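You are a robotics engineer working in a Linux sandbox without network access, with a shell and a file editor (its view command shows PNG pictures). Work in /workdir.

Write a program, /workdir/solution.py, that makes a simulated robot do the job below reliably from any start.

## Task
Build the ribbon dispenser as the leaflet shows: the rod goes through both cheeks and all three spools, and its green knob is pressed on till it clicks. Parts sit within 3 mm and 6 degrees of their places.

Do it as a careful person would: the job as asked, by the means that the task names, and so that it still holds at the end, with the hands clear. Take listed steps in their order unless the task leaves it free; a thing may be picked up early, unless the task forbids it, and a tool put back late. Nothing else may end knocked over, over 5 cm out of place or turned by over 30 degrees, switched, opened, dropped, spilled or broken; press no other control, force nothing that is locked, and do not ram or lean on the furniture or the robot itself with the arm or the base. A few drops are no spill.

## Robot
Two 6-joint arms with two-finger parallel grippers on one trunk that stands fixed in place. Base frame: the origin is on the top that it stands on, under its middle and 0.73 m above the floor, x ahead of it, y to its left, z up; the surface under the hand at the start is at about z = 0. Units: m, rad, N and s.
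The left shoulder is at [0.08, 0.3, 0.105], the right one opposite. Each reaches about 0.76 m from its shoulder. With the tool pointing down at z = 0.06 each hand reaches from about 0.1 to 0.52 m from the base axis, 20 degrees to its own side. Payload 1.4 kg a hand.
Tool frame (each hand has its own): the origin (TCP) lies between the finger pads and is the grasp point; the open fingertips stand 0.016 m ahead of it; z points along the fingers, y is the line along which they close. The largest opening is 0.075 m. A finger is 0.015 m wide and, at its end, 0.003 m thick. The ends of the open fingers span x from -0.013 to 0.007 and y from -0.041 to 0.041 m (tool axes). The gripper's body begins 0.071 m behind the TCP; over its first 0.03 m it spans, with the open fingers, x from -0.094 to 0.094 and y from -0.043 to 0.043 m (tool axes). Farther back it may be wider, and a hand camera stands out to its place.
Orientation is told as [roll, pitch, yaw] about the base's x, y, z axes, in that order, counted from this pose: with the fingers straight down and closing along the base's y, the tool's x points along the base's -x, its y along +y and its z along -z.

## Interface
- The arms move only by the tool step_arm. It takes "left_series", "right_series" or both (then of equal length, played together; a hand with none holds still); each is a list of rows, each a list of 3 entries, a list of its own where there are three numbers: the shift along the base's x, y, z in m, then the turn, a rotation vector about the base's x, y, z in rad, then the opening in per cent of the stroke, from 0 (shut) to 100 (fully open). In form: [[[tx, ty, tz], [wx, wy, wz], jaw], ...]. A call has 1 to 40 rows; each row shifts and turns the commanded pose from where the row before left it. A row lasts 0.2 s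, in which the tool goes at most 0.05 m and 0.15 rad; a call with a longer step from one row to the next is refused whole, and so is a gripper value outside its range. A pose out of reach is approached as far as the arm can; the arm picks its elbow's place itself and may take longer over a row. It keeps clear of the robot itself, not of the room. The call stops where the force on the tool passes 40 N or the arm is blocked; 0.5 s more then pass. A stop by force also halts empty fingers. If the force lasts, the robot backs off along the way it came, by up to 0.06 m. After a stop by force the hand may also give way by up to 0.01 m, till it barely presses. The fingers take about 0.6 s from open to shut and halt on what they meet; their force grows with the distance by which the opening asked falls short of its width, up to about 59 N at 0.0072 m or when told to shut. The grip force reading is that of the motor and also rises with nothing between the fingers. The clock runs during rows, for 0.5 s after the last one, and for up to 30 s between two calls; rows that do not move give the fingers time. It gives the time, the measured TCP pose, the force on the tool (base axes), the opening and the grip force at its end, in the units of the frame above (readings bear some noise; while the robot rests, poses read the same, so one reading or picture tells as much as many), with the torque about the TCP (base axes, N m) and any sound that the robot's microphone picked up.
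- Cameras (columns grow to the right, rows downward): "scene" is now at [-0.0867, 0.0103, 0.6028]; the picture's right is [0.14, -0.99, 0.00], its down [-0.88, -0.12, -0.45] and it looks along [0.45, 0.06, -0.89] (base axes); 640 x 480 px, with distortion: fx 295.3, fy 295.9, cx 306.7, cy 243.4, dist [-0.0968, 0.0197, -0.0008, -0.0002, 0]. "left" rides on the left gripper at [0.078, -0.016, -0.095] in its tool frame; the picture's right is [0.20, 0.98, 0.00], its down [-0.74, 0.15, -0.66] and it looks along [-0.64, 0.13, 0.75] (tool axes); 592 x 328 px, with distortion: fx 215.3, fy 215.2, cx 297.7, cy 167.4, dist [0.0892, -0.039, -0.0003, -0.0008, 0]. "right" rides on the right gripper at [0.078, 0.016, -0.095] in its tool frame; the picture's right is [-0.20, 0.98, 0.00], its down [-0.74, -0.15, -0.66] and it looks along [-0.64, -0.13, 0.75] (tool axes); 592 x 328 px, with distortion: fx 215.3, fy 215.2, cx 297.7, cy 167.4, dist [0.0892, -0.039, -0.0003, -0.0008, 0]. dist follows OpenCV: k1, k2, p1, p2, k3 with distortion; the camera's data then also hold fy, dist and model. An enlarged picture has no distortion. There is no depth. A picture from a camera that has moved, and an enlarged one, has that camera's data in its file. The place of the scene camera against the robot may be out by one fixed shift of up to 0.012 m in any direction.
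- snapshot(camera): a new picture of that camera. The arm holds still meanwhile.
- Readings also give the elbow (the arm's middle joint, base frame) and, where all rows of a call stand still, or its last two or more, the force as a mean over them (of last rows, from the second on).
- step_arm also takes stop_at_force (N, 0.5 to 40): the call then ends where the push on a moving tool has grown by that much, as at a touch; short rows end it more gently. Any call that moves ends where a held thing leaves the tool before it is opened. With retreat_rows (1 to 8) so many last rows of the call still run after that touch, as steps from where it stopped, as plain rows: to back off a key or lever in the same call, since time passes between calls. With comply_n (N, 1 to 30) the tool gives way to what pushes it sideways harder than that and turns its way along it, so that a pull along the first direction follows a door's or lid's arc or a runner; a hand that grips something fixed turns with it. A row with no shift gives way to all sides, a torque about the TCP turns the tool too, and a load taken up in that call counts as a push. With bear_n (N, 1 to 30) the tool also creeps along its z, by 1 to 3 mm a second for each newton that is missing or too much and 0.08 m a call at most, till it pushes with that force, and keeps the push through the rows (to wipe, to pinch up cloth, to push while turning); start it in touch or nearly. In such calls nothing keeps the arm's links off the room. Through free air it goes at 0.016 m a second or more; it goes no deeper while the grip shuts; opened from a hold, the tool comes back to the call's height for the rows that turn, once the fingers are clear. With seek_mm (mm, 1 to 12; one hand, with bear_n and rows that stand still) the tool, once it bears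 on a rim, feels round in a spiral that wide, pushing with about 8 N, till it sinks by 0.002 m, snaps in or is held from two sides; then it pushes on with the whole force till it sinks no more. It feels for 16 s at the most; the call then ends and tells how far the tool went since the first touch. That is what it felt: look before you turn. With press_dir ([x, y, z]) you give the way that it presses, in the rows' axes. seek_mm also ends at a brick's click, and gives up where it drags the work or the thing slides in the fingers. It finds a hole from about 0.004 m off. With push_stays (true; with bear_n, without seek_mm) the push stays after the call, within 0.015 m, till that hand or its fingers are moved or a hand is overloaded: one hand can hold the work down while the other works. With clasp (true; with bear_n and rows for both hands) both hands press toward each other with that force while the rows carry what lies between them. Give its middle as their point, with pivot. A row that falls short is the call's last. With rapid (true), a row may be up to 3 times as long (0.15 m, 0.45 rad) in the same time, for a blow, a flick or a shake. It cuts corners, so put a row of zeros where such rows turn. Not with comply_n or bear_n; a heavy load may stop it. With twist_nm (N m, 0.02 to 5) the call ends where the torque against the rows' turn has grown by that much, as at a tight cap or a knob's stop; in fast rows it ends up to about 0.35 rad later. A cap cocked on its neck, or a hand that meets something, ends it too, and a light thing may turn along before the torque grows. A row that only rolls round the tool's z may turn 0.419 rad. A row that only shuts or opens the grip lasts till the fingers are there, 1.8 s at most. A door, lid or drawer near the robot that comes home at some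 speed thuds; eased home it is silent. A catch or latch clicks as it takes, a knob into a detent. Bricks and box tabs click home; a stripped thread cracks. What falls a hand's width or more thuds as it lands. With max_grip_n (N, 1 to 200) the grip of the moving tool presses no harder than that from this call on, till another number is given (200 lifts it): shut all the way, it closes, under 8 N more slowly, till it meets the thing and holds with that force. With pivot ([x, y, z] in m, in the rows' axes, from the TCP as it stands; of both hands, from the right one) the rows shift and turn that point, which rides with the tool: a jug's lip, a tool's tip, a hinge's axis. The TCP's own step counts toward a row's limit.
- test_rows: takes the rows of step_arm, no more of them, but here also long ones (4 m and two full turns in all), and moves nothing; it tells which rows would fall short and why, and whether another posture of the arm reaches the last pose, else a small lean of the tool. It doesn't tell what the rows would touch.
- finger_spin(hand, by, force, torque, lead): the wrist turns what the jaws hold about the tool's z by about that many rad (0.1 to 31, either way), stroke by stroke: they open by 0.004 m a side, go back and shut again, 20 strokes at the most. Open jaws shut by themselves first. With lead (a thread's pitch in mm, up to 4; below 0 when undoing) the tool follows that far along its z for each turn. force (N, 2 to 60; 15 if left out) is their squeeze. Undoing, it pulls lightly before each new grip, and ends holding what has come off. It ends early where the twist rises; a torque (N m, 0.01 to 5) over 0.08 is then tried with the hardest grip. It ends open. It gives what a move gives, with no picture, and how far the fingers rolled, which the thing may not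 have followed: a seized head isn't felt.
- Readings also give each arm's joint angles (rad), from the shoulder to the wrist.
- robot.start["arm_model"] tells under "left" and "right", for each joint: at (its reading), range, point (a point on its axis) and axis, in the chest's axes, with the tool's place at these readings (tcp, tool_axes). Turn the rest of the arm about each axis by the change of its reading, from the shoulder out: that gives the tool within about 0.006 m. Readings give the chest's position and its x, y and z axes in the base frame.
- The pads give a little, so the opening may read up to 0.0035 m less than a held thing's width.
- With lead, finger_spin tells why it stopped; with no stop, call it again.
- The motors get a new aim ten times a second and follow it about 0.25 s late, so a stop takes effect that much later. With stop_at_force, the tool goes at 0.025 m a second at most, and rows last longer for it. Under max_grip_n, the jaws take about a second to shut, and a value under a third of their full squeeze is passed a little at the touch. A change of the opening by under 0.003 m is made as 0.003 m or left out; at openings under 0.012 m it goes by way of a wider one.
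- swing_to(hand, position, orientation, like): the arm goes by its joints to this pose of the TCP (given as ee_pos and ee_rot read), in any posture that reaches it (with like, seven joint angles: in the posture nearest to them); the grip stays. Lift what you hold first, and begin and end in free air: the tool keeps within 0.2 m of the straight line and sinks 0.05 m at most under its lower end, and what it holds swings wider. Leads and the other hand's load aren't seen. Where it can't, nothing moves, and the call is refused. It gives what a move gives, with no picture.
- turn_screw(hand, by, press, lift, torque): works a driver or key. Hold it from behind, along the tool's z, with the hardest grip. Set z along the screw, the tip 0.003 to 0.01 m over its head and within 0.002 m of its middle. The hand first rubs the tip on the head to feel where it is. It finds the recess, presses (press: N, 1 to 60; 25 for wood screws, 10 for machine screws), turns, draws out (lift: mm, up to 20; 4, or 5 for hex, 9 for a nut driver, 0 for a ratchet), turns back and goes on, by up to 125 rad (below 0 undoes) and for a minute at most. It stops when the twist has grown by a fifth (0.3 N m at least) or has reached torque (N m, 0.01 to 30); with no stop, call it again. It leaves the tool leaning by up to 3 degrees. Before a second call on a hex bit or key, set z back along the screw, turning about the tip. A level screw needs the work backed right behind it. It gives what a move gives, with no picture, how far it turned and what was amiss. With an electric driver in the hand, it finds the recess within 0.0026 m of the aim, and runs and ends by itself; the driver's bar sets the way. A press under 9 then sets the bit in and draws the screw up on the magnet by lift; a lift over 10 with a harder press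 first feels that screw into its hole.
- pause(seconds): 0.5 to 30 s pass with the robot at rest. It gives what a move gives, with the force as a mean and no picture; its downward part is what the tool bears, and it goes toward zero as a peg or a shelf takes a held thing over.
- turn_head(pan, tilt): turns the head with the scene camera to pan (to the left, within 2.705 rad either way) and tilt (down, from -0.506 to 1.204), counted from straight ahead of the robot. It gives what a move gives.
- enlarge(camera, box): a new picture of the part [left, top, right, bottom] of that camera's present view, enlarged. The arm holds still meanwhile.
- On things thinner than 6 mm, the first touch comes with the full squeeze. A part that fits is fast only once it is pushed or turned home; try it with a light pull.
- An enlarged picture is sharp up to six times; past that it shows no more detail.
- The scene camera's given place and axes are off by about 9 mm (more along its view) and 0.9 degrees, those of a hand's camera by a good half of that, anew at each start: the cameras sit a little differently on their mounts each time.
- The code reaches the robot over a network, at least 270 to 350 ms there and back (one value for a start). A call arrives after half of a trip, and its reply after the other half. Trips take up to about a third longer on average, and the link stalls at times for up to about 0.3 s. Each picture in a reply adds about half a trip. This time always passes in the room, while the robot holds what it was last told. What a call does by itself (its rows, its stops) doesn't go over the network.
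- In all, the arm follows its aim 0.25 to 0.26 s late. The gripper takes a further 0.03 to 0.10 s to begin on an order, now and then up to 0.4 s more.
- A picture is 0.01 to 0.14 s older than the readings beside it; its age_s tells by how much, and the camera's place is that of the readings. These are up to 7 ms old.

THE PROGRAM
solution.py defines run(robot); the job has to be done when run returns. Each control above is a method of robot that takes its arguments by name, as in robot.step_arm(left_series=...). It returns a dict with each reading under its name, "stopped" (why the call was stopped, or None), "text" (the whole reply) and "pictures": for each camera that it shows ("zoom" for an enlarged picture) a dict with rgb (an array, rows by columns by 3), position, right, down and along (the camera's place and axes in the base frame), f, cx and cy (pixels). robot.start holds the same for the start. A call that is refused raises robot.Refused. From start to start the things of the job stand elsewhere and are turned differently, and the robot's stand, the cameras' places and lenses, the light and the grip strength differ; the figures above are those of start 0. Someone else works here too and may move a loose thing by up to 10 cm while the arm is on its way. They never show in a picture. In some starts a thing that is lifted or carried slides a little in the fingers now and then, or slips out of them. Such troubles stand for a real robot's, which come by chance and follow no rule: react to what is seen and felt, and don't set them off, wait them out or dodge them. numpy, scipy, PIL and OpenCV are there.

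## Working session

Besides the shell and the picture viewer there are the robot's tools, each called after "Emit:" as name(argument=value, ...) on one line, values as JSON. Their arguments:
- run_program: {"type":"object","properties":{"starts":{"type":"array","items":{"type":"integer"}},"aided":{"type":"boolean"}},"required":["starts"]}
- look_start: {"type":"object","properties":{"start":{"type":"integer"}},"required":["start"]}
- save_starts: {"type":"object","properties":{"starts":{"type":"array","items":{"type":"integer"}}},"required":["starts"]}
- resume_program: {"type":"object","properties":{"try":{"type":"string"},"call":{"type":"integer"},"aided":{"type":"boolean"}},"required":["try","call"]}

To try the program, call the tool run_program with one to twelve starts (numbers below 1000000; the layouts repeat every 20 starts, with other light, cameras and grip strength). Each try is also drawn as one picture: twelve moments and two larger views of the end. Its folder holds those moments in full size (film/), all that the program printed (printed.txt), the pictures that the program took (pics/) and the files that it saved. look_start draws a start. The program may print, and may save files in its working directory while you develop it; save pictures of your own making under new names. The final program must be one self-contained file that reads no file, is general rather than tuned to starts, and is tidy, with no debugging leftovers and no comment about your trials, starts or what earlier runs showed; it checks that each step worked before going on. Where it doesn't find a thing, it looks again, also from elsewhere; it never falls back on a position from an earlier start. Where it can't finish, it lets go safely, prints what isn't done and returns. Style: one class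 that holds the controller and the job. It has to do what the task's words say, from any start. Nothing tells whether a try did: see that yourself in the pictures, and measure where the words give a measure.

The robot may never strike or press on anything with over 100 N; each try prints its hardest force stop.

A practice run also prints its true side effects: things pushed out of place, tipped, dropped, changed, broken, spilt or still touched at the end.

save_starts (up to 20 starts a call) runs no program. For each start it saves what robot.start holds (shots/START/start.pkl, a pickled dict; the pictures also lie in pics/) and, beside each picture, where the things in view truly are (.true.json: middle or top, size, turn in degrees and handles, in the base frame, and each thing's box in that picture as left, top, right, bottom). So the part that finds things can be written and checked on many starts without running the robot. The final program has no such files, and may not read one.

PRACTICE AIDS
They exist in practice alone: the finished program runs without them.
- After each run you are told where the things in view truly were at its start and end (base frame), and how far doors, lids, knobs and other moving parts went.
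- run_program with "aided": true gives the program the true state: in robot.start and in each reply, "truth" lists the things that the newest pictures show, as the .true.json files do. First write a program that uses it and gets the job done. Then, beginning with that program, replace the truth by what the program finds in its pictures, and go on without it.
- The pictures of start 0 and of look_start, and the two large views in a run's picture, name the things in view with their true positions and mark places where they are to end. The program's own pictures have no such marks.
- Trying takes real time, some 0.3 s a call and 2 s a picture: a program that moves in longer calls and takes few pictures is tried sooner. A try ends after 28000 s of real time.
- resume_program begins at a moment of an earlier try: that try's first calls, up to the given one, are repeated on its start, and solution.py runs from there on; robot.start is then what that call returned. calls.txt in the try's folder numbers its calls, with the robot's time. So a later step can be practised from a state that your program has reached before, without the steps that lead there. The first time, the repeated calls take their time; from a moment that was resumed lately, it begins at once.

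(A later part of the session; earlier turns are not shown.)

```bash
cd /workdir && sed -n 1,520p src/g_control.py
```

```text
# ---------------------------------------------------------------- the robot at work

class DispenserBuilder:
    """Keeps a model of the hands and the parts, fits it to what the cameras see and moves by it."""

    def __init__(self, robot):
        self.robot, self.reading = robot, robot.start
        self.shapes, self.things = all_shapes(), {}
        self.grips = {name: grips(name) for name in ("base", *PLACES)}
        self.hands, self.cameras, self.lost, self.barred = {}, {}, {}, {}
        self.overview, self.rack_drawn, self.clicked = None, False, False
        for name in HANDS:
            hand = self.hands[name] = body(name + " hand", None, None, self.read_pose(name), UNSIGHTED)
            hand.arm = arm_model(robot.start["arm_model"][name], robot.start["chest position"])
            hand.links = body(name + " arm", None, None, frame(), slack(0, 0))
            hand.errors, hand.sighted, hand.opening, hand.load, hand.grip = np.zeros(9), frame(), STROKE, None, None
            hand.command, hand.sag, hand.push, hand.side = hand.local, np.zeros(6), np.zeros(3), np.sign(hand.local[1, 3])
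        for name, picture in robot.start["pictures"].items():
            camera = self.cameras[name] = body(name, None, self.hands.get(name), camera_pose(picture), slack(0, 0))
            camera.picture, camera.table = picture, table_colour(picture["rgb"])
        shoulders = [hand.arm.points[0] for hand in self.hands.values()]
        self.stand = body("stand", stand_shape(shoulders), None, frame(), slack(0, 0))
        self.columns = np.array([np.zeros(3), *shoulders]) * [1, 1, 0]
        self.follow_readings()

    # ------------------------------------------------------------ readings and motion

    def read_pose(self, hand):
        axes = Rotation.from_euler("xyz", self.reading[hand + "_ee_rot"]).as_matrix() @ DOWN
        return frame(self.reading[hand + "_ee_pos"], axes)

    def angles(self, hand):
        return np.array(self.reading[hand + "_joint angles"])[JOINTS]

    def gap(self, hand):
        return self.reading[hand + "_finger_gap"]

    def error_effect(self, hand, angles):
        """How offsets of the six joints and of the arm's foot move the tool away from its reading."""
        return np.c_[forward(self.hands[hand].arm, angles[None])[1][0], np.eye(6, 3)]

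    def follow_readings(self):
        for name, hand in self.hands.items():
            error = self.error_effect(name, self.angles(name)) @ hand.errors
            hand.local = hand.expected = nudge(self.read_pose(name), error)
            travel = np.linalg.norm(twist_to(hand.sighted, hand.local) * np.repeat([3, 0.6], 3))
            hand.slack = UNSIGHTED * min(0.35 + travel, 1)
            hand.shape = hand_shape(self.gap(name), self.cameras[name].local)
            hand.links.shape = arm_shape(hand.arm, self.angles(name))

    def learn_errors(self, name):
        """Puts what a fit has shown of a hand's true pose down to the errors of its arm."""
        hand, effect = self.hands[name], self.error_effect(name, self.angles(name))
        spread = effect * np.r_[[1.0 * DEG] * 6, [2 * MM] * 3] ** 2
        hand.errors = hand.errors + spread.T @ np.linalg.solve(spread @ effect.T, twist_to(hand.expected, hand.local))
        note("   hand", name, show(twist_to(hand.expected, hand.local)), "error", show(twist_to(self.read_pose(name), hand.local)), self.angles(name).tolist(), "%.1f" % (hand.slack[0] / MM))
        hand.expected = hand.sighted = hand.local

    def aims(self, hand, poses):
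        """The commands at which the tool truly comes to rest in these poses, pushing with the hand's set force."""
        gripper, read = self.hands[hand], poses
        for _ in range(3):
            angles, margin = solve_arm(gripper.arm, read)
            angles[margin < -0.3] = self.angles(hand)
            read = [nudge(pose, -self.error_effect(hand, row) @ gripper.errors) for pose, row in zip(poses, angles)]
        free, jacobian, _ = forward(gripper.arm, angles)
        angles = np.clip(angles + gripper.push @ jacobian[:, :3] / STIFFNESS, *(gripper.arm.limits + [0.04, -0.04]).T)
        strained = forward(gripper.arm, angles)[0]
        return [nudge(pose, twist_to(a, b) - gripper.sag) for pose, a, b in zip(read, free, strained)]

    def commands(self, hand, path, pace, shake):
        """Commands that lead through these poses at pace metres a row; a fading shake frees the joints' friction."""
        poses = [self.hands[hand].command]
        for goal in self.aims(hand, path) if path else []:
            last, twist = poses[-1], twist_to(poses[-1], goal)
            count = 1 + int(max(np.linalg.norm(twist[:3]) / pace, np.linalg.norm(twist[3:]) / min(0.14, 12 * pace)))
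            poses += [nudge(last, twist * (k + 1) / count) for k in range(count)]
        if shake:
            poses += poses[-1:] * 5
            quiver = self.error_effect(hand, self.angles(hand))[:, :6] @ [1, 1, -1, 1, 1, 1] * shake
            sizes = [(-1) ** k * min(k, 1, (len(poses) - 1 - k) / 5) for k in range(len(poses))]
            poses = [nudge(pose, size * quiver) for pose, size in zip(poses, sizes)]
        return poses

    def rows(self, hand, poses):
        steps = [twist_to(*pair).tolist() for pair in zip(poses, poses[1:] or poses)]
        return [[step[:3], step[3:], float(100 * self.hands[hand].opening / STROKE)] for step in steps]

    def move(self, paths, pace=0.03, shake=0.0, **options):
        """Leads one hand or both along their paths; tells whether they went all the way."""
        series = {}
        for name, path in paths.items():
            poses = self.commands(name, path, pace, shake)
            series[name + "_series"], self.hands[name].command = self.rows(name, poses), poses[-1]
        length = max(map(len, series.values()))
        for rows in series.values():
            rows += [[[0, 0, 0], [0, 0, 0], rows[-1][2]]] * (length - len(rows))
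        for first in range(0, length, 40):
            self.reading = self.robot.step_arm(**{key: rows[first:first + 40] for key, rows in series.items()}, **options)
            short = self.reading["stopped"] or "out of reach" in self.reading["text"]
            if short:
                for name in paths:
                    self.hands[name].command = self.read_pose(name)
                break
        self.follow_readings()
        return not short

    def route(self, hand, goal, height=0.115):
        """Up, over by the joints at a safe height, and down to the goal."""
        arm, start = self.hands[hand].arm, self.hands[hand].local
        ends = []
        for pose in (start, goal):
            lifts = np.linspace(max(height - pose[2, 3], 0), 0, 8)
            angles, margin = solve_arm(arm, [raised(pose, lift) for lift in lifts])
            ends.append(angles[np.argmax(np.minimum(margin, 0.03))])
        way = forward(arm, np.linspace(*ends, 2 + int(np.abs(ends[1] - ends[0]).max() / 0.13)))[0]
        lowest = np.array([apply(pose, self.bulk(hand, STROKE))[:, 2].min() for pose in way])
        floor = np.minimum(np.linspace(way[0, 2, 3], way[-1, 2, 3], len(way)), height) - 0.02
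        return [*map(raised, way, np.maximum(floor - lowest, 0)), goal]

    def meets_body(self, hand, goal):
        """Whether the arm would meet the robot itself on its way to this pose, or to one a little nearer to its body."""
        key = hand, goal.round(4).tobytes()
        if key not in self.barred:
            inward = unit(min(self.columns - goal[:3, 3] * [1, 1, 0], key=np.linalg.norm))
            *way, above, goal = self.route(hand, nudge(goal, np.r_[6 * MM * inward, 0, 0, 0]))
            way = [*way[::2], above, raised(goal, HOVER), goal]
            rows = self.rows(hand, [self.hands[hand].command, *self.aims(hand, way)])
            self.barred[key] = "would meet" in self.robot.test_rows(**{hand + "_series": rows})["text"]
        return self.barred[key]

    def park(self, *hands):
        paths = {}
        for hand in hands:
            side = self.hands[hand].side
            goal = frame(self.hands[hand].arm.points[0] * [1, 1, 0] + [0.15, 0.11 * side, 0.13], tool_axes(10 * side, 0))
            if np.linalg.norm(twist_to(self.hands[hand].local, goal)[:3]) > 0.02:
                paths[hand] = self.route(hand, goal)
        if paths:
            self.move(paths, 0.045)

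    def watch(self, hand):
        """Brings a free hand to where its camera looks along the base from that hand's end."""
        gripper, middle = self.hands[hand], where(self.things["base"])[:3, 3]
        busy = np.clip((self.hands[other_hand(hand)].local[1, 3] - middle[1]) * gripper.side, 0, 0.08)
        spot = np.array([max(middle[0], 0.27), middle[1] + (0.21 + busy) * gripper.side, 0.115])
        goal = frame(spot, tool_axes(heading(middle - spot) / DEG, 25))
        gripper.opening = STROKE
        if np.linalg.norm(twist_to(gripper.local, goal)[:3]) > 0.03:
            self.go(hand, self.route(hand, goal), 0.04)

    # ------------------------------------------------------------ looking

    def scene(self):
        robot = [part for hand in self.hands.values() for part in (hand, hand.links)]
        return [*self.things.values(), *robot, self.stand]

    def view(self, camera, points=None, margin=0.015):
        """A new picture, enlarged round the points if there are any."""
        if points is None:
            picture = self.robot.snapshot(camera=camera)["pictures"][camera]
        else:
            box = zoom_box(self.cameras[camera], points, margin)
            picture = self.robot.enlarge(camera=camera, box=box)["pictures"]["zoom"]
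        return make_view(picture, self.cameras[camera])

    def calibrate(self, pan):
        """Finds how the hands' cameras sit by their own fingers, and the scene camera by the plates under the arms."""
        scene_camera = self.cameras["scene"]
        self.robot.turn_head(pan=pan, tilt=float(88 * DEG - np.arctan(235 / scene_camera.picture["f"])))
        self.park(*HANDS)
        picture = self.robot.snapshot(camera="scene")["pictures"]["scene"]
        scene_camera.table = table_colour(picture["rgb"])
        attach(scene_camera, None, camera_pose(picture), slack(10, 0.6))
        views = [make_view(picture, scene_camera)]
        search(views, [self.stand], [self.stand], scene_camera, slack(12, 0.5), (5, 3, 2))
        refine(views, [self.stand], [self.stand], (10, 6, 4))
        ends = self.stand.shape.edges[:, :3]
        self.stand.views = [self.view("scene", ends[side * ends[:, 1] > 0], 0.03) for side in (1, -1)]
        refine(self.stand.views, [self.stand], [self.stand], (20, 10, 5, 3))
        for name, hand in self.hands.items():
            camera = self.cameras[name]
            camera.slack = slack(4, 0.3)
            views = [self.view(name, apply(hand.local, [[0, -0.05, 0], [0, 0.05, 0]]), 0.025)]
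            search(views, [hand], [hand], camera, camera.slack)
            refine(views, [hand], [hand])
            attach(camera, hand, where(camera), slack(0, 0))

    def family(self, root):
        return [thing for thing in self.things.values() if rides_on(thing, root)]

    def fit_board(self, board, guess, turns, view):
        """Fits a board, with what it bears, from a guess turned in each way; tells how much the best fit shows."""
        family, fits = self.family(board), []
        for turn in [*turns, turns[0]]:
            for thing in family:
                thing.local = thing.expected
            board.local = guess @ frame(axes=rot(Z * turn * DEG))
            search([view], family, self.scene(), board, SHIFTED)
            board.expected = board.local
            refine([view], family, self.scene(), free=family)
            fits.append((np.mean([thing.seen for thing in family]), [thing.local for thing in family]))
            if fits[-1][0] == max(fit[0] for fit in fits):
                guess = board.local @ frame(axes=rot(-Z * turn * DEG))
        share, places = max(fits, key=lambda fit: fit[0])
        for thing, place in zip(family, places):
            thing.local = place
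        board.expected = board.local
        note("try", board.name, np.array([f[0] for f in fits]), versus(board))
        return share

    def find_board(self, board, camera):
        """Looks for a board on the whole table; gives the enlarged view in which it fits best, if any does."""
        others = [where(other)[:3, 3] for other in self.things.values() if other.name in BOARDS and other is not board]
        fits, family = [(0.45, None, [])], self.family(board)
        for guess in board_guesses(self.view(camera), board.name) + [board.local] * (self.overview is not None):
            if max(fit[0] for fit in fits) < 0.6 and all(np.linalg.norm(guess[:3, 3] - other) > 0.05 for other in others):
                board.local = guess
                view = self.view(camera, np.vstack([corners(thing) for thing in family]), 0.025)
                fits.append((self.fit_board(board, guess, (0, 90 if board.name == "rack" else 180), view), view, remember(family)))
        _, view, found = max(fits, key=lambda fit: fit[0])
        restore(found)
        return view

    def survey(self):
        """Finds the base and the holders with their parts, then fixes the scene camera's place by all of them."""
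        self.things, views = {}, list(self.stand.views)
        for name in BOARDS:
            board = self.things[name] = body(name, self.shapes[name], None, frame(), ON_TABLE)
            for part, (holder, place, play) in WAITING.items():
                if holder == name:
                    self.things[part] = body(part, self.shapes[part], board, frame(np.array(place) * MM), play)
            views.append(self.find_board(board, "scene"))
            if views[-1] is None:
                raise RuntimeError(f"the {name} is not in sight")
        refine(views, [self.stand, *self.things.values()], self.scene(), (5, 4, 3, 2.5))
        note(fit_report(views[2:], list(self.things.values()), self.scene()))
        for thing in [self.cameras["scene"], *(self.things[name] for name in BOARDS)]:
            thing.expected = thing.local
        self.cameras["scene"].slack, self.overview = slack(0, 0), self.view("scene")

    def lock_part(self, views, part):
        """Fits one part: a held one may have slid down, a loose one may lie nearer to the scene camera or farther."""
        shifts, sight = [], unit(where(part)[:3, 3] - where(self.cameras["scene"])[:3, 3])
        if part.parent is None:
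            shifts = [sight * depth * MM for depth in (-8, 8, -16, 16, -24, 24, -32)]
        elif part.parent.name in HANDS:
            shifts = [-Z * drop * MM for drop in range(3, 22, 3)]
        lock_on(views, [part], self.scene(), part, [width * part.slack for width in (1, 2.5, 1, 2.5, 4)], shifts)
        part.expected = part.local

    def look(self, cameras, root, *parts):
        """Fits a thing with all that it bears, these parts and the hands whose cameras are used to new pictures."""
        roots, scene = [root] + [part for part in parts if part.parent is None], self.scene()
< truncated lines 257-266 >
            view.share = share_seen(*standing)
            if view.share < 0.42:
                note("BLIND", fit_report([view], standing, scene))
                restore(before)
        least = 0.55 if min(view.share for view in views) < 0.42 else 0
        views = [view for view in views if view.share > least]
        hands = [view.camera.name for view in views if view.camera.name in HANDS]
        if len(cameras) - len(views) > bool(hands):
            self.follow_readings()
            raise RuntimeError(f"the {root.name} is not where it was")
        for part in parts:
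            self.lock_part(views, part)
        refine(views, things, scene, (4, 3, 2.5), things + [self.hands[hand] for hand in hands])
        note(fit_report(views, things, scene))
        for hand in hands:
            self.learn_errors(hand)
        if root.name in BOARDS:
            root.local = level(root.local)
        root.expected = root.local
        for part in parts:
            if share_seen(part) < 0.35:
                raise RuntimeError(f"the {part.name} is not where it was")

    def lose(self, part):
        """Takes a part out of the model till it is found again."""
        self.lost.setdefault(part.name, where(part))
        attach(part, None, frame(-9 * Z), TUMBLED)

    def fit_seated(self, part, camera, holder, place, play):
        """Tries a part in a seat, or shifted along it; gives the fit's quality and what the part then is attached by."""
        attach(part, holder, where(holder) @ place, play)
        view, scene = self.view(camera, corners(part), 0.03), self.scene()
        lock_on([view], [part], scene, part, [play * [stretch, 1, 1, 1, 1, 1] for stretch in (2, 4, 4)] + [3 * play] * 2)
        free = clearance(corners(part), [other for other in self.family(holder) if other.name in SPOOLS and other is not part])
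        quality = fit_quality(view, part, scene) * (free > -3 * MM or part.name == "rod")
        if np.abs(part.local - place)[1:3, 3].max() < 3 * MM and part.local[0, 0] > np.cos(6 * DEG):
            return quality + 0.1, holder, where(part), play
        return quality, None, where(part), play

    def find_part(self, part, camera):
        """Looks for a lost part in its seats, and wherever its colour has newly turned up; tells whether it was found."""
        (holder, place, play), base, last = WAITING[part.name], self.things["base"], self.lost[part.name]
        spots = part_guesses(self.view(camera), self.overview, part.name, last[:3, 3], self.scene())
        spots.insert(2, np.r_[last[:2, 3], 0.02])
        along = (inverse(where(base)) @ last)[0, 3] if part.name == "rod" else PLACES[part.name]
        fits = [self.fit_seated(part, camera, self.things[holder], frame(np.array(place) * MM), play),
                self.fit_seated(part, camera, base, frame((along, 0, AXIS)), SEATED[part.name])]
        note("   seats", part.name, np.array([fit[0] for fit in fits]))
        while spots and max(fit[0] for fit in fits) < 0.62:
            view = self.view(camera, spots[:1], 0.17 if part.name == "rod" else 0.065)
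            quality, pose = fit_loose(view, self.overview, part, self.scene(), spots.pop(0))
            note(fit_report([view], [part], self.scene()), quality)
            fits.append((quality, None, pose, TUMBLED))
        quality, *attachment = max(fits, key=lambda fit: fit[0])
        attach(part, *attachment)
        note("FOUND", part.name, camera, round(quality, 2), part.parent and part.parent.name, where(part)[:3, 3] / MM, where(part)[2, :3], versus(part, 99))
        if quality < 0.42:
            self.lose(part)
        elif part.parent is None:
            lay(part)
        return quality >= 0.42

    def lookouts(self):
        """Cameras to search with: first with the arms drawn back, then with one arm after the other over the table."""
        yield "scene"
        for name, hand in self.hands.items():
            for x, y, yaw in ((0.33, 0.16, -55), (0.36, 0.3, 0)):
                self.go(name, self.route(name, frame((x, y * hand.side, 0.15), tool_axes(yaw * hand.side, 5))), 0.04)
                yield name
            yield "scene"
            self.park(name)

    def find(self, thing):
        """Searches for a thing from one place after another; only an empty holder may stay unfound."""
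        finder, before = self.find_board if thing.name in BOARDS else self.find_part, remember(self.family(thing))
        if not any(finder(thing, camera) for camera in self.lookouts()):
            restore(before)
            if thing.name in ("base", *PLACES) or len(before) > 1:
                raise RuntimeError(f"the {thing.name} is not in sight")
        self.lost.pop(thing.name, None)
        self.park(*HANDS)

    def strays(self):
        """The things that are not seen where they were left, those to be looked for first at the front."""
        roots, shares = [thing for thing in self.things.values() if thing.parent is None and thing.name not in self.lost], {}
        for root in roots:
            try:
                self.look(["scene"], root)
                shares[root.name] = max(root.seen, share_seen(*self.family(root)))
            except RuntimeError:
                shares[root.name] = 0.0
        names = [name for name in BOARDS if shares[name] < 0.6] + list(self.lost)
        for name in reversed(PLACES):
            threaded = name not in ("rod", "knob") and self.rod_entered() and self.rod_tip()[0] * MM < PLACES[name]
            if not threaded and (shares.get(name, 1) < 0.5 or share_seen(self.things[name]) < 0.35):
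                names.append(name)
        return names

    def take_stock(self):
        """Checks with the arms drawn back that everything is where it was left, and looks for what is not."""
        self.park(*HANDS)
        sought = []
        while strays := [name for name in self.strays() if name not in sought]:
            sought.append(strays[0])
            if strays[0] in PLACES:
                self.lose(self.things[strays[0]])
            self.find(self.things[strays[0]])
        if all(self.things[name].parent is not None for name in PLACES):
            self.overview = self.view("scene")

    # ------------------------------------------------------------ handling parts

    def easiest(self, hand, name, poses, grip, opening, room=MM / 2):
        """Of these poses of a part, the one at which the hand best manages this grip: its cost and its index."""
        arm, tools = self.hands[hand].arm, np.array(poses) @ grip.pose
        lean, tilt = np.arcsin(np.abs(tools[:, 2, 1]).clip(0, 1)) / DEG, np.arctan2(-tools[:, 2, 0], -tools[:, 2, 2]) / DEG
        upright = np.flatnonzero((lean < (25 if len(poses) > 2 else 45)) & (np.abs(tilt) < 62))
        if not len(upright):
            return np.inf, None
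        angles, margin = solve_arm(arm, [backed(tool, lift) for tool in tools[upright] for lift in (0, HOVER)])
        margin = margin.reshape(-1, 2).min(1)
        cost = np.abs(tilt[upright] - grip.tilt) / 40 + lean[upright] / 15 + 2 * ramp(margin, 0.35, 0.05) ** 2 + \
            0.5 * ramp(angles[::2, 2], 2.2, 2.6)
        others = [thing for thing in self.things.values() if not rides_on(thing, self.things[name])] + [self.stand]
        for k in np.argsort(cost):
            if margin[k] > 0.06 and clearance(apply(tools[upright[k]], self.bulk(hand, opening)), others) > room:
                return cost[k], upright[k]
        return np.inf, None

    def bulk(self, hand, opening):
        if (hand, opening) not in self.shapes:
            self.shapes[hand, opening] = hand_points(opening, self.cameras[hand].local)
        return self.shapes[hand, opening]

    def takes(self, name, start, hands, final):
        """The ways to take a part from this pose; where room is short, the fingers open less and may brush things."""
        starts, ways = equivalents(name, start), []
        for hand in hands:
            for grip in [grip for grip in self.grips[name] if grip.final or not final]:
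                for spare, room, extra in ((22, 0.5, 0), (8, -2, 2.5)):
                    opening = min(grip.width + spare * MM, STROKE)
                    cost, first = self.easiest(hand, name, starts, grip, opening, room * MM)
                    if cost < np.inf:
                        ways.append(SimpleNamespace(cost=cost + extra + grip.cost, hand=hand, grip=grip, opening=opening,
                                                    start=starts[first], turn=inverse(start) @ starts[first]))
                        break
        return ways

    def best_carry(self, name, takes, goal):
        """Of these ways to take a part, the easiest one that also brings it to this pose, if there is one."""
        goals, carries = equivalents(name, goal), []
        for take in takes:
            cost, last = self.easiest(take.hand, name, goals, take.grip, take.grip.width + 0.005, -MM / 2)
            if cost < np.inf:
                carries.append(SimpleNamespace(**{**vars(take), "cost": take.cost + 2 * cost, "goal": goals[last]}))
        for carry in sorted(carries, key=lambda carry: carry.cost):
            if not any(self.meets_body(carry.hand, pose @ carry.grip.pose) for pose in (carry.start, carry.goal)):
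                return carry
        return None

    def holds(self, hand):
        return self.hands[hand].load is not None and self.gap(hand) > 0.4 * self.hands[hand].grip.width

    def go(self, hand, path, pace=0.03, **options):
        """Moves a hand and makes sure that it got there with its load."""
        arrived = self.move({hand: path}, pace, **options)
        if self.hands[hand].load is not None and not self.holds(hand):
            raise RuntimeError(f"the {self.hands[hand].load.name} has left the hand")
        if not arrived or path and np.linalg.norm(twist_to(self.hands[hand].local, path[-1])[:3]) > 0.02:
            raise RuntimeError(f"the {hand} hand did not get to its place")

    def settle(self, hand, pose, shake=0.014):
        """Brings a hand to rest and learns how far from its command it hangs."""
        self.go(hand, [pose], 0.006, shake=shake)
        sag = np.clip(twist_to(self.hands[hand].command, self.read_pose(hand)), -MOST_SAG, MOST_SAG)
        self.hands[hand].sag += (0.6 if shake else 0.45) * (sag - self.hands[hand].sag)
        note("   sag", show(self.hands[hand].sag), "miss", show(twist_to(pose, self.hands[hand].local)))

    def set_fingers(self, hand, opening, **options):
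        self.hands[hand].opening = opening
        self.move({hand: []}, **options)

    def grasp(self, name, carry):
        """Shuts the fingers on a part, which they centre and square between them."""
        thing, hand, grip = self.things[name], self.hands[carry.hand], carry.grip
        self.set_fingers(carry.hand, 0, max_grip_n=200 if name in ("rod", "knob") else 40)
        if abs(self.gap(carry.hand) - grip.width + MM) > 4 * MM:
            raise RuntimeError(f"the fingers missed the {name}")
        hand.load, hand.grip, hand.source = thing, grip, (thing.parent, thing.local @ carry.turn)
        held = inverse(hand.local) @ where(thing) @ carry.turn
        held = frame(axes=turn_between((held @ grip.pose)[:3, 1], Y)) @ held
        held[1, 3] -= (held @ grip.pose)[1, 3]
        closing = np.abs(grip.pose[:3, 1]) > 0.5
        turn = np.where(closing, 2 if name == "knob" else 5, grip.play) * [name in (*CHEEKS, "base"), 1, 1]
        attach(thing, hand, hand.local @ held, slack(np.where(closing, 0.5, 3), turn))

    def pick(self, name, carry):
        """Takes hold of a part. A grip counts as less easy each time it is tried, so that others get their turn."""
        thing, hand, grip = self.things[name], self.hands[carry.hand], carry.grip
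        root, above = lineage(thing)[-1], 6 * MM * (name == "knob")
        landmark = min([root] + [self.things[board] for board in BOARDS], key=lambda other: np.linalg.norm(
            twist_to(root.local, other.local)[:3]) + 0.16 * (other.name not in BOARDS))

        def aim(distance):
            return backed(where(thing) @ carry.turn @ grip.pose, distance)

        hand.opening, grip.cost = STROKE, grip.cost + 0.4
        self.go(carry.hand, self.route(carry.hand, aim(HOVER + 0.015)), 0.04)
        self.settle(carry.hand, aim(HOVER + 0.015))
        self.look(["scene", carry.hand], landmark, *[thing] * (thing is not landmark))
        hand.opening = carry.opening
        self.go(carry.hand, [aim(HOVER), aim(above)], 0.006)
        self.look([carry.hand], root)
        self.go(carry.hand, [aim(above)], 0.006, shake=0.009)
        if above:
            self.set_fingers(carry.hand, grip.width + 3 * MM)
        while above > -6 * MM and (excess := twist_to(aim(0), hand.local)[2]) > 1.5 * MM:
            above -= excess
            self.go(carry.hand, [aim(above)], 0.002)
        note("   grasp", name, show(twist_to(aim(0), hand.local)), above / MM)
        self.grasp(name, carry)

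    def tool_for(self, hand, pose):
        """The tool's pose that brings its load to this pose."""
        return pose @ inverse(self.hands[hand].load.local)

    def release(self, *hands):
        """Eases the hands off their loads, opens them a little and draws them up."""
        self.move({hand: [self.hands[hand].local] for hand in hands}, 0.004)
        for hand in hands:
            self.hands[hand].opening, self.hands[hand].load = min(self.gap(hand) + 0.008, STROKE), None
        self.move({hand: [] for hand in hands})
        self.move({hand: [backed(self.hands[hand].local, HOVER + 0.01)] for hand in hands}, 0.012)

    # ------------------------------------------------------------ the job

    def draw_rack_out(self):
        """Where a cheek stands too near the robot's body to be taken, draws the rack a little away by the other one."""
        rack, cheeks = self.things["rack"], [self.things[name] for name in CHEEKS]

        def room(cheek, shift=0):
            return (np.linalg.norm((self.columns - where(cheek)[:3, 3] - shift)[:, :2], axis=1) - BARRED_ZONES).min()

        if self.rack_drawn or any(cheek.parent is not rack for cheek in cheeks) or min(map(room, cheeks)) > 0:
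            return
        outline = apply(raised(rack.local, 0.003), rack.shape.edges[:, :3] * [1.1, 1.1, 1])
        others = [thing for thing in self.things.values() if not rides_on(thing, rack)]
        shifts = [length * rot(Z * yaw * DEG) @ X for length in (0.02, 0.034) for yaw in range(0, 360, 10)]
        shift = max(shifts, key=lambda step: min(room(cheek, step) for cheek in cheeks) +
                    10 * min(clearance(outline + step, others), 0))
        handle = max(cheeks, key=room)
        carry = self.best_carry(handle.name, self.takes(handle.name, where(handle), HANDS, True), where(handle))
        note("RACK", [room(cheek) for cheek in cheeks], shift, [room(cheek, shift) for cheek in cheeks], carry and carry.hand)
        if carry:
```

```bash
cd /workdir && sed -n 255,268p src/g_control.py; echo ......; sed -n 520,1001p src/g_control.py | cut -c1-200 | head -260
```

```text
        """Fits a thing with all that it bears, these parts and the hands whose cameras are used to new pictures."""
        roots, scene = [root] + [part for part in parts if part.parent is None], self.scene()
        standing = [thing for each in roots for thing in self.family(each)]
        things = standing + [part for part in parts if not any(rides_on(part, each) for each in roots)]
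        views = [self.view(camera, np.vstack([corners(thing) for thing in things])) for camera in cameras]
        for view in views:
            hand, before = view.camera.parent, remember([*self.hands.values(), *standing])
            if hand is None:
                for each in roots:
                    lock_on([view], self.family(each), scene, each, [3 * each.slack] * 2)
            else:
                lock_on([view], standing, scene, hand, [hand.slack / 2, hand.slack] * 3)
            view.share = share_seen(*standing)
            if view.share < 0.42:
......
        if carry:
            hand = self.hands[carry.hand]
            self.pick(handle.name, carry)
            attach(handle, rack, rack.local @ hand.source[1], IN_SLOT)
            rack.local = rack.expected = frame(shift) @ rack.local
            hand.load, self.rack_drawn = None, True
            self.go(carry.hand, [frame(shift + MM * Z) @ hand.local], 0.004)
            self.release(carry.hand)
            self.take_stock()

    def obstacles(self, names):
        """Boxes round the head's pole and round those of these things that stand on the table beside the base."""
        found = [(np.zeros(2), 0.0, np.array([0.045, 0.045]), 0.3)]
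        for root in [self.things[name] for name in names if self.things[name].parent is None and name != "base"]:
            yaw = heading(root.local[:3, 0])
            points = np.vstack([corners(thing) for thing in self.family(root)]) @ rot(Z * yaw)
            low, high = points.min(0), points.max(0)
            found.append(((rot(Z * yaw) @ (low + high))[:2] / 2, yaw, (high - low)[:2] / 2, high[2]))
        return found

    def base_move(self, start, end, obstacles):
        """The hand, grip and way that bring the base to its work place, or as near it as one grip can."""
        carries, short = [], wrap(end[2] - start[2])
        for turn in (short, short - np.sign(short) * 2 * np.pi):
            way, tops = base_way(start, np.r_[end[:2], start[2] + turn], obstacles)
            lift = np.clip(tops[tops < 0.2].max(initial=0) + 0.012, 0.03, 0.085)
            poses = [frame((x, y, lift), rot(Z * yaw)) for x, y, yaw in [start, *way]]
            for take in self.takes("base", self.things["base"].local, HANDS, True):
                margin = np.minimum.accumulate(solve_arm(self.hands[take.hand].arm, np.array(poses) @ take.grip.pose)[1])
                stops = np.flatnonzero((margin[1:] > 0.1) & ((tops == 0) | (np.arange(len(way)) == len(way) - 1)))
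                for last in stops[-1:]:
                    rest = np.abs(way[last] - way[-1]) @ [10, 10, 1]
                    take.cost = 0.2 * take.cost + 10 * (rest > 1e-6) + rest + 0.3 * abs(turn) + 20 * lift - \
                        min(margin[last + 1], 0.4)
                    take.poses = poses[:last + 2]
                    carries.append(take)
        for carry in sorted(carries, key=lambda carry: carry.cost):
            if not self.meets_body(carry.hand, carry.start @ carry.grip.pose):
                return carry
        raise RuntimeError("the base is out of reach")

    def place_base(self):
        """Lays the base across between the arms, so that one hand can work at each of its ends."""
        base = self.things["base"]
        leeway = np.array([0.015, 0.015, 8 * DEG]) * (2 if len(self.family(base)) > 1 else 1)
        for _ in range(4):
            obstacles = self.obstacles(self.things)
            start, end = np.r_[base.local[:2, 3], heading(base.local[:3, 0])], work_place(obstacles)
            if any((np.abs(wrap(place - start)) < leeway).all() for place in (end, work_place(self.obstacles(BOARDS)))):
                return
            carry = self.base_move(start, end, obstacles)
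            note("base", start, end, carry.hand, carry.cost, carry.poses[-1][:3, 3])
            self.park(other_hand(carry.hand))
            self.pick("base", carry)
            down = raised(carry.poses[-1], -carry.poses[-1][2, 3])
            path = [carry.poses[0], *carry.poses[:0:-2][::-1]]
            self.go(carry.hand, [self.tool_for(carry.hand, pose) for pose in path], 0.018)
            self.go(carry.hand, [self.tool_for(carry.hand, raised(down, -2 * MM))], 0.006)
            attach(base, None, down, ON_TABLE)
            self.release(carry.hand)
            self.take_stock()
        raise RuntimeError("the base could not be brought between the arms")

    def in_base(self, name):
        return inverse(where(self.things["base"])) @ where(self.things[name])

    def stations(self, name):
        """Free places where a part can be put down, the best first: the holder there, if any, and the pose on it."""
        points = np.vstack([part.corners for part in self.shapes[name].solids])
        points = np.vstack([points, (points + points[::-1]) / 2])
        for holder, place in holder_places(name):
            others = [thing for thing in self.things.values() if thing.name not in (name, holder)]
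            if clearance(apply(where(self.things[holder]) @ place, points), others) > 2 * MM:
                yield self.things[holder], place
        room = table_room(self.view("scene"))
        for pose in table_places(name, points):
            if room[tuple(((apply(pose, points)[:, :2] - MAP_LOW) / CELL).astype(int).T)].min() > 0.018:
                yield None, pose

    def lift(self, name, carry):
        note("carry", name, carry.hand, carry.cost, "grip", self.grips[name].index(carry.grip) if 0 else [g is carry.grip for g in self.grips[name]].index(True), carry.opening)
        self.park(other_hand(carry.hand))
        self.pick(name, carry)
        self.go(carry.hand, [raised(self.hands[carry.hand].local, 0.02)], 0.005)

    def set_down(self, hand, holder, place):
        """Lowers the hand's load to a place on a holder or on the table till it bears there, and lets it go."""
        load = self.hands[hand].load
        self.go(hand, self.route(hand, self.tool_for(hand, raised(where(holder) @ place, HOVER)), 0.13))
        self.settle(hand, self.tool_for(hand, raised(where(holder) @ place, HOVER - 0.01)))
        if holder is not None:
            self.look(["scene", hand], holder, load)
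        pose = where(holder) @ place
        for up in np.arange(9, -16, -3) * MM:
            self.go(hand, [self.tool_for(hand, raised(pose, up))], 0.003)
            if where(load)[2, 3] > pose[2, 3] + up + 3 * MM:
                break
        attach(load, holder, pose, IN_TROUGH)
        if holder is None:
            lay(load)
        self.release(hand)

    def bring_near(self, name, goal, hands):
        """Puts a part where one of these hands can take it in a grip that suits its goal, or else nearer to that."""
        self.park(*HANDS)
        takes, plans = self.takes(name, where(self.things[name]), HANDS, False), []
        for rank, (holder, place) in zip(range(150), self.stations(name)):
            carry = self.best_carry(name, takes, where(holder) @ place)
            if carry:
                onward = self.best_carry(name, self.takes(name, carry.goal, hands, True), goal)
                plans.append((carry.cost + (onward.cost if onward else 100) + 2 * (holder is None) + 0.02 * rank, carry, holder))
            if sum(plan[0] < 100 for plan in plans) == 10:
                break
        if not plans:
            raise RuntimeError(f"the {name} is out of reach")
        _, carry, holder = min(plans, key=lambda plan: plan[0])
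        note("station", name, carry.hand, holder and holder.name, carry.goal[:3, 3] / MM, carry.goal[:3, 0], np.sort([plan[0] for plan in plans])[:6])
        self.lift(name, carry)
        self.set_down(carry.hand, holder, inverse(where(holder)) @ carry.goal)
        self.take_stock()

    def best_pass(self, name, goal):
        """The easiest way to lift a part with one hand and pass it to the other in a grip that suits its goal."""
        passes = []
        for hand, giver in self.hands.items():
            taker, tools = self.hands[other_hand(hand)], meetings(giver.side)
            margins = solve_arm(giver.arm, tools)[1]
            tools, margins = tools[margins > 0.2], margins[margins > 0.2]
            onwards = [SimpleNamespace(**{**vars(onward), "turn": turn}) for turn in equivalents(name, frame())
                       for onward in self.takes(name, goal, [other_hand(hand)], True)]
            for take in self.takes(name, where(self.things[name]), [hand], False):
                fingers = body(hand, hand_shape(take.grip.width + 0.008, self.cameras[hand].local), None, frame(Z), None)
                for onward in onwards:
                    between = inverse(take.grip.pose) @ onward.turn @ onward.grip.pose
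                    room = clearance(apply(frame(Z) @ between, self.bulk(onward.hand, onward.opening)), [fingers])
                    if room > 3 * MM:
                        margin = np.minimum(margins, solve_arm(taker.arm, tools @ between)[1])
                        facing = np.minimum(-tools[:, 1, 2] * giver.side, (tools @ between)[:, 1, 2] * giver.side)
                        cost = 4 * ramp(margin, 0.6, 0) ** 2 + 100 * (margin < 0.15) - 3 * facing + 2 * ramp(room, 0.015, 0)
                        passes.append((cost.min() + take.cost + 2 * onward.cost, take, onward, tools[cost.argmin()]))
        for _, take, onward, meeting in sorted(passes, key=lambda way: way[0]):
            if not self.meets_body(take.hand, take.start @ take.grip.pose):
                return take, onward, meeting
        raise RuntimeError(f"the {name} is out of reach")

    def look_across(self, giver, taker):
        """Fits a part in the giving hand, and the taking hand to both, by the cameras of the two hands."""
        part, hand, scene = self.hands[giver].load, self.hands[taker], self.scene()
        views = [self.view(camera, corners(part), 0.03) for camera in (giver, taker)]
        self.lock_part(views[:1], part)
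        if share_seen(part) < 0.35:
            raise RuntimeError(f"the {part.name} is not seen in the hand")
        lock_on(views[1:], [part, self.hands[giver]], scene, hand, [hand.slack / 2, hand.slack] * 3)
        refine(views, [part, *self.hands.values()], scene, (4, 3, 2.5), [part, hand])
        note(fit_report(views, [part, *self.hands.values()], scene))
        self.learn_errors(taker)

    def pass_over(self, name, seat):
        """Lifts a fallen part and takes it over with the other hand; gives that hand and the pose for its seat."""
        base = self.things["base"]
        take, onward, meeting = self.best_pass(name, where(base) @ seat)
        taker, seat = self.hands[onward.hand], inverse(where(base)) @ onward.start

        def aim(distance):
            return backed(where(self.things[name]) @ onward.turn @ onward.grip.pose, distance)

        note("PASS", take.hand, [g is onward.grip for g in self.grips[name]].index(True), meeting[:3, 2])
        self.lift(name, take)
        self.go(take.hand, self.route(take.hand, meeting, 0.14))
        self.settle(take.hand, meeting)
        checkpoint(self, "held out")
        taker.opening = onward.grip.width + 0.026
        self.go(onward.hand, self.route(onward.hand, aim(0.09)))
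        for distance in (0.06, 0.035):
            self.settle(onward.hand, aim(distance))
            self.look_across(take.hand, onward.hand)
        self.go(onward.hand, [aim(0.035), aim(0)], 0.005, shake=0.009)
        self.grasp(name, onward)
        taker.source = base, seat
        self.release(take.hand)
        self.go(onward.hand, [backed(taker.local, 0.05)], 0.01)
        self.park(take.hand)
        return onward.hand, seat

    def fetch(self, name, seat, hands):
        """Picks a part up in a grip that suits this pose in the base's frame; gives the hand and the pose."""
        base = self.things["base"]
        for _ in range(3):
            carry = self.best_carry(name, self.takes(name, where(self.things[name]), hands, True), where(base) @ seat)
            if carry:
                seat = inverse(where(base)) @ carry.goal
                self.lift(name, carry)
                return carry.hand, seat
            if name in CHEEKS:
                return self.pass_over(name, seat)
            self.bring_near(name, where(base) @ seat, hands)
        raise RuntimeError(f"the {name} cannot be taken in a grip that suits its place")

    def lower_cheek(self, hand, holder, seat):
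        """Sets one corner of the tab into the slot, feeling across for it, then rights the cheek and pushes it home."""
        corner = frame(np.array([0, 20, -HOLE - TAB]) * MM)
        goal, outward = where(holder) @ seat @ corner, np.sign(seat[0, 3] * seat[0, 0])

        def poses(*stops):
            return [self.tool_for(hand, goal @ frame(np.array([x * outward, y, z]) * MM, rot(-X * lean * DEG))
                                  @ inverse(corner)) for x, y, z, lean in stops]

        self.go(hand, poses((1.5, -3, 28, 9)), 0.005)
        for across in (0.5, -1.2, 2, -2.5):
            self.go(hand, poses((across, -3, 14, 9), (across, -3, 5.5, 9)), 0.002, shake=0.008)
            note("   corner", show(twist_to(frame(), inverse(goal) @ where(self.hands[hand].load) @ corner)))
            if (inverse(goal) @ where(self.hands[hand].load) @ corner)[2, 3] < 8 * MM:
                break
        self.go(hand, poses((0, 3.5, 6, 9), (0, 3.5, 5, 3), (0, 3, 1, 1), (0, -2, -3, -1), (0, 0, -3, 0)), 0.0015, shake=0.008)

    def insert(self, hand, holder, seat, cameras):
        """Sets a cheek into a slot or a spool into its bay, and lets it go once it is seen to sit there."""
        load = self.hands[hand].load
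        self.go(hand, self.route(hand, self.tool_for(hand, raised(where(holder) @ seat, HOVER + 0.005)), 0.14))
        if other_hand(hand) in cameras:
            self.watch(other_hand(hand))
        for _ in range(5):
            self.settle(hand, self.tool_for(hand, raised(where(holder) @ seat, HOVER)))
            self.look(cameras, holder, load)
            if load.name in CHEEKS:
                self.lower_cheek(hand, holder, seat)
            else:
                path = [self.tool_for(hand, raised(where(holder) @ seat, up * MM)) for up in (25, -2.5)]
                self.go(hand, path, 0.003, shake=0.008)
            self.go(hand, [self.hands[hand].local], 0.004)
            self.look(cameras, holder, load)
            miss = twist_to(where(holder) @ seat, where(load))
            note("SEAT", load.name, show(miss))
            if np.linalg.norm(miss[:3]) < 3 * MM and miss[2] < 1.5 * MM:
                attach(load, holder, where(holder) @ seat, SEATED[load.name])
                return self.release(hand)
        raise RuntimeError(f"the {load.name} does not go into its place")

    def rod_at(self, tip, aside=(0, 0)):
        """The right tool's pose that holds the rod's tip at this x and this far aside from the axis (mm).

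        The head is kept a little high: the near cheek rises with it, where a low head would lever the tip up."""
        swing = rot(np.cross(-X, [0, aside[0], aside[1] - 1.5]) * MM / ROD)
        place = frame((tip * MM + ROD, 0, AXIS + 2.2 * MM), swing @ self.hands["right"].roll)
        return self.tool_for("right", where(self.things["base"]) @ place)

    def rod_tip(self):
        """Where the rod's tip is: along the dispenser's axis and off it (mm)."""
        return (apply(self.in_base("rod"), -ROD * X) - AXIS * Z) / MM

    def slide(self, hand, pose_at, start, end, aside):
        """Leads a hand along the dispenser's axis in short steps, so that it keeps its line."""
        for x in np.linspace(start, end, 2 + int(abs(end - start) / 3))[1:]:
            self.settle(hand, pose_at(x, aside), 0.0)

    def slide_rod(self, tip, aside=(0, 0), cameras=("scene", "left")):
        self.slide("right", self.rod_at, self.rod_tip()[0], tip, aside)
        self.look(cameras, self.things["base"], self.things["rod"])
        note("TIP", tip, aside, self.rod_tip(), self.in_base("rod")[1:3, 0] / DEG, self.things["base"].local[:2, 3] / MM)
        return self.rod_tip()[0] < tip + 3.5
```

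```bash
cd /workdir && sed -n 780,1001p src/g_control.py | cut -c1-200
```

```text
    def push_rod(self):
        """Pushes the rod in hole by hole; where it misses one, it draws back and tries again a little aside."""
        hand = self.hands["right"]
        for before, behind in HOLES:
            if self.rod_tip()[0] < behind:
                continue
            for aside in PECKS:
                if self.rod_tip()[0] > before + 2:
                    self.slide_rod(before, aside)
                sag = hand.sag.copy()
                if self.slide_rod(behind, aside):
                    break
                hand.sag = sag
                self.go("right", [self.rod_at(before + 8, aside)], 0.003)
            else:
                raise RuntimeError("the rod does not go through")
        self.slide_rod(-81)

    def rod_entered(self):
        tip = self.rod_tip()
        return -95 < tip[0] < 72 and np.linalg.norm(tip[1:]) < 8 and self.in_base("rod")[0, 0] > 0.97

    def hold_rod(self):
        """Takes the rod by its head as it lies in the holes."""
        pose = where(self.things["rod"])
        carry = self.best_carry("rod", self.takes("rod", pose, ["right"], True), pose)
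        if not carry:
            raise RuntimeError("the rod's head is out of reach")
        self.pick("rod", carry)
        self.hands["right"].roll = turn_between(self.in_base("rod")[:3, 0], X) @ self.in_base("rod")[:3, :3]

    def thread_rod(self):
        base, rod, entered = self.things["base"], self.things["rod"], self.rod_entered()
        if entered:
            self.hold_rod()
        else:
            self.hands["right"].roll = self.fetch("rod", frame((0.088 + ROD, 0, AXIS)), ["right"])[1][:3, :3]
            self.go("right", self.route("right", self.rod_at(100), 0.09))
        self.hands["left"].opening = STROKE
        beyond = frame(np.minimum(base.local[:3, 3] + [0.12, 0.02, 0.12], 0.38), tool_axes(-115, 35))
        self.go("left", self.route("left", beyond), 0.04)
        checkpoint(self, "rod held")
        for tip in [self.rod_tip()[0]] if entered else (92, 83, 75):
            self.slide_rod(tip, cameras=CAMERAS)
        rod.slack = ROD_GUIDED
        self.push_rod()
        attach(rod, base, where(base) @ frame((self.in_base("rod")[0, 3], 0, ROD_HEIGHT)), IN_HOLES)
        self.release("right")

    def knob_at(self, depth, aside=(0, 0)):
        """The left tool's pose that holds the knob this deep on the rod's tip, and this far from the axis (mm)."""
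        place = frame(np.array([self.rod_tip()[0] + depth - 11, *aside]) * MM + (AXIS + MM / 2) * Z, self.hands["left"].roll)
        return self.tool_for("left", where(self.things["base"]) @ place)

    def knob_depth(self):
        note("KNOB", apply(self.in_base("rod"), -ROD * X) / MM - [0, 0, AXIS / MM], apply(self.in_base("knob"), 11 * MM * X) / MM - [0, 0, AXIS / MM], self.in_base("knob")[1:3, 0] / DEG, self.things["
        return apply(self.in_base("knob"), 11 * MM * X)[0] / MM - self.rod_tip()[0]

    def slip_knob_on(self):
        """Tries the knob's mouth on the rod's tip and round it till it slips on."""
        hand, base, rod, knob = self.hands["left"], *(self.things[name] for name in ("base", "rod", "knob"))
        for aside in PECKS:
            self.settle("left", self.knob_at(-13, aside))
            self.look(["scene", "left"], base, rod, knob)
            self.slide("left", self.knob_at, self.knob_depth(), -4, aside)
            self.look(["scene", "left"], base, rod, knob)
            sag = hand.sag.copy()
            self.slide("left", self.knob_at, self.knob_depth(), 6, aside)
            if self.knob_depth() > 3:
                return
            hand.sag = sag
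        raise RuntimeError("the knob does not find the rod's tip")

    def squeeze(self):
        """Presses the hands toward each other, harder and harder till the knob clicks, and keeps them in line."""
        along = where(self.things["base"])[:3, 0]
        goals = {name: hand.local for name, hand in self.hands.items()}
        sags = {name: hand.sag.copy() for name, hand in self.hands.items()}
        force, rise, self.clicked = 0.0, 2.0, False
        while force > 0 or rise > 0:
            force = max(force + rise, 0)
            for name, hand in self.hands.items():
                stray = twist_to(goals[name], hand.local)
                ahead = np.r_[along * (stray[:3] @ along), 0, 0, 0]
                goals[name] = nudge(goals[name], ahead * (name == "left"))
                hand.sag, hand.push = hand.sag + 0.4 * (stray - ahead), along * force * hand.side
            pressed = self.move({name: [goal] for name, goal in goals.items()}, 0.005)
            note("PRESS", force, *[show(twist_to(goals[name], self.hands[name].local)) for name in HANDS])
            self.clicked |= any(sound in str(self.reading.get("heard")) for sound in ("snap", "click"))
            if self.clicked or force >= 30 or not pressed:
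                force, rise = force * pressed, -4.0
        for name, hand in self.hands.items():
            hand.sag, hand.push = sags[name], np.zeros(3)

    def press_knob(self):
        base, rod, knob = (self.things[name] for name in ("base", "rod", "knob"))
        _, seat = self.fetch("knob", frame((PLACES["knob"] - 0.025, 0, AXIS)), ["left"])
        self.hands["left"].roll = seat[:3, :3]
        self.go("left", self.route("left", self.knob_at(-30)))
        self.hold_rod()
        short = self.in_base("rod")[0, 3] - PLACES["rod"] + MM
        self.go("right", [nudge(self.hands["right"].local, np.r_[-short * where(base)[:3, 0], 0, 0, 0])], 0.002, shake=0.01)
        attach(rod, base, where(base) @ frame((PLACES["rod"], 0, ROD_HEIGHT)), IN_HOLES)
        checkpoint(self, "both held")
        self.slip_knob_on()
        self.squeeze()
        if not self.clicked:
            raise RuntimeError("the knob does not click")
        for part in (rod, knob):
            attach(part, base, where(base) @ frame((PLACES[part.name] + MM, 0, ROD_HEIGHT)), IN_HOLES)
        self.release(*HANDS)

    def missing(self):
        """The parts that are still to be fitted, in their order."""
        return [name for name in PLACES if name not in self.things or self.things[name].parent is not self.things["base"]
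                or abs(self.in_base(name)[0, 3] - PLACES[name]) > 7 * MM or name == "knob" and not self.clicked]

    def add_part(self, name):
        self.draw_rack_out()
        self.place_base()
        checkpoint(self, name)
        if name == "rod":
            self.thread_rod()
        elif name == "knob":
            self.press_knob()
        else:
            hand, seat = self.fetch(name, frame((PLACES[name], 0, AXIS)), HANDS)
            self.insert(hand, self.things["base"], seat, CAMERAS)

    def misfits(self):
        """Measures the dispenser from above and from both ends; gives the parts that are off their places."""
        parts = [self.things[name] for name in PLACES]
        for hand in HANDS:
            self.watch(hand)
        for part in parts:
            part.slack = slack(1.5, (2 * (part.name in CHEEKS), 2, 2))
        self.look(CAMERAS, self.things["base"])
        self.park(*HANDS)
        places = {name: self.in_base(name) for name in PLACES}
        note("FINAL", *[name + show(np.r_[place[:3, 3] - (PLACES[name], 0, AXIS), 0, place[1:3, 0]]) for name, place in places.items()])
        return [name for name, place in places.items() if share_seen(self.things[name]) < 0.35
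                or abs(place[0, 0]) < np.cos(6 * DEG) or np.linalg.norm(place[:3, 3] - (PLACES[name], 0, AXIS)) > 3 * MM]

    # ------------------------------------------------------------ setbacks

    def put_back(self, hand, by_sight):
        """Returns the hand's load to where it was taken, by sight or by touch alone; a rod that is well in stays in."""
        load, (holder, place), base = self.hands[hand].load, self.hands[hand].source, self.things["base"]
        if load.name == "rod":
            for tip in (42, 63, 85):
                if by_sight and holder is not base and self.rod_entered() and 15 < self.rod_tip()[0] < tip:
                    self.slide_rod(tip, cameras=("scene", hand))
            if self.rod_entered():
                attach(load, base, where(load), IN_HOLES)
                return self.release(hand)
        if load.name == "knob" and np.linalg.norm(self.in_base("knob")[:3, 3] - (PLACES["knob"], 0, AXIS)) < 0.025:
            self.go(hand, [frame(-0.025 * where(base)[:3, 0]) @ self.hands[hand].local], 0.002)
        if load is base:
            self.go(hand, [raised(self.hands[hand].local, -where(base)[2, 3])], 0.004)
        elif not by_sight:
            self.set_down(hand, None, where(holder) @ place)
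        elif holder is not None and (load.name in CHEEKS or holder is base):
            self.insert(hand, holder, place, ("scene", hand))
        else:
            self.set_down(hand, holder, place)

    def let_go(self):
        """Frees both hands after a setback; what has got away from them is marked as lost."""
        for name, hand in self.hands.items():
            hand.sag, hand.push, hand.sighted = np.zeros(6), np.zeros(3), frame()
            if hand.load is None:
                self.release(name)
        self.park(*[name for name, hand in self.hands.items() if hand.load is None])
        for name, hand in self.hands.items():
            for by_sight in (True, False):
                try:
                    if self.holds(name):
                        self.go(name, [hand.local], 0.004)
                        self.put_back(name, by_sight)
                except (RuntimeError, self.robot.Refused) as setback:
                    note("TROUBLE in put_back:", setback)
                    print(f"While putting back: {setback}.")
            if hand.load is self.things.get("base") and hand.load is not None:
                attach(hand.load, None, level(where(hand.load)), ON_TABLE)
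            elif hand.load is not None:
                self.lose(hand.load)
            if hand.load is not None:
                self.release(name)
            self.park(name)
            hand.errors = np.zeros(9)
        self.follow_readings()

    def work(self):
        """Takes stock and adds the next part, till none is missing; after a setback it first frees the hands."""
        setbacks = 0
        for _ in range(MOST_STEPS):
            try:
                if self.overview is None:
                    self.calibrate((0.0, 0.12, -0.12)[setbacks % 3])
                    self.survey()
                else:
                    self.take_stock()
                if not self.missing():
                    misfits = self.misfits()
                    print(f"Not seen to sit right: {', '.join(misfits)}." if misfits else "The dispenser is built.")
                    return
                self.add_part(self.missing()[0])
            except (RuntimeError, ValueError, IndexError, self.robot.Refused) as setback:
                note("TROUBLE", repr(setback), trace_text(setback))
                checkpoint(self, "trouble")
                print(f"Setback: {setback}.")
                self.let_go()
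                setbacks += 1
                if setbacks == MOST_SETBACKS:
                    break
        self.park(*HANDS)
        print(f"Not done: {', '.join(self.missing()) or 'the last check'}.")


def run(robot):
    DispenserBuilder(robot).work()
```

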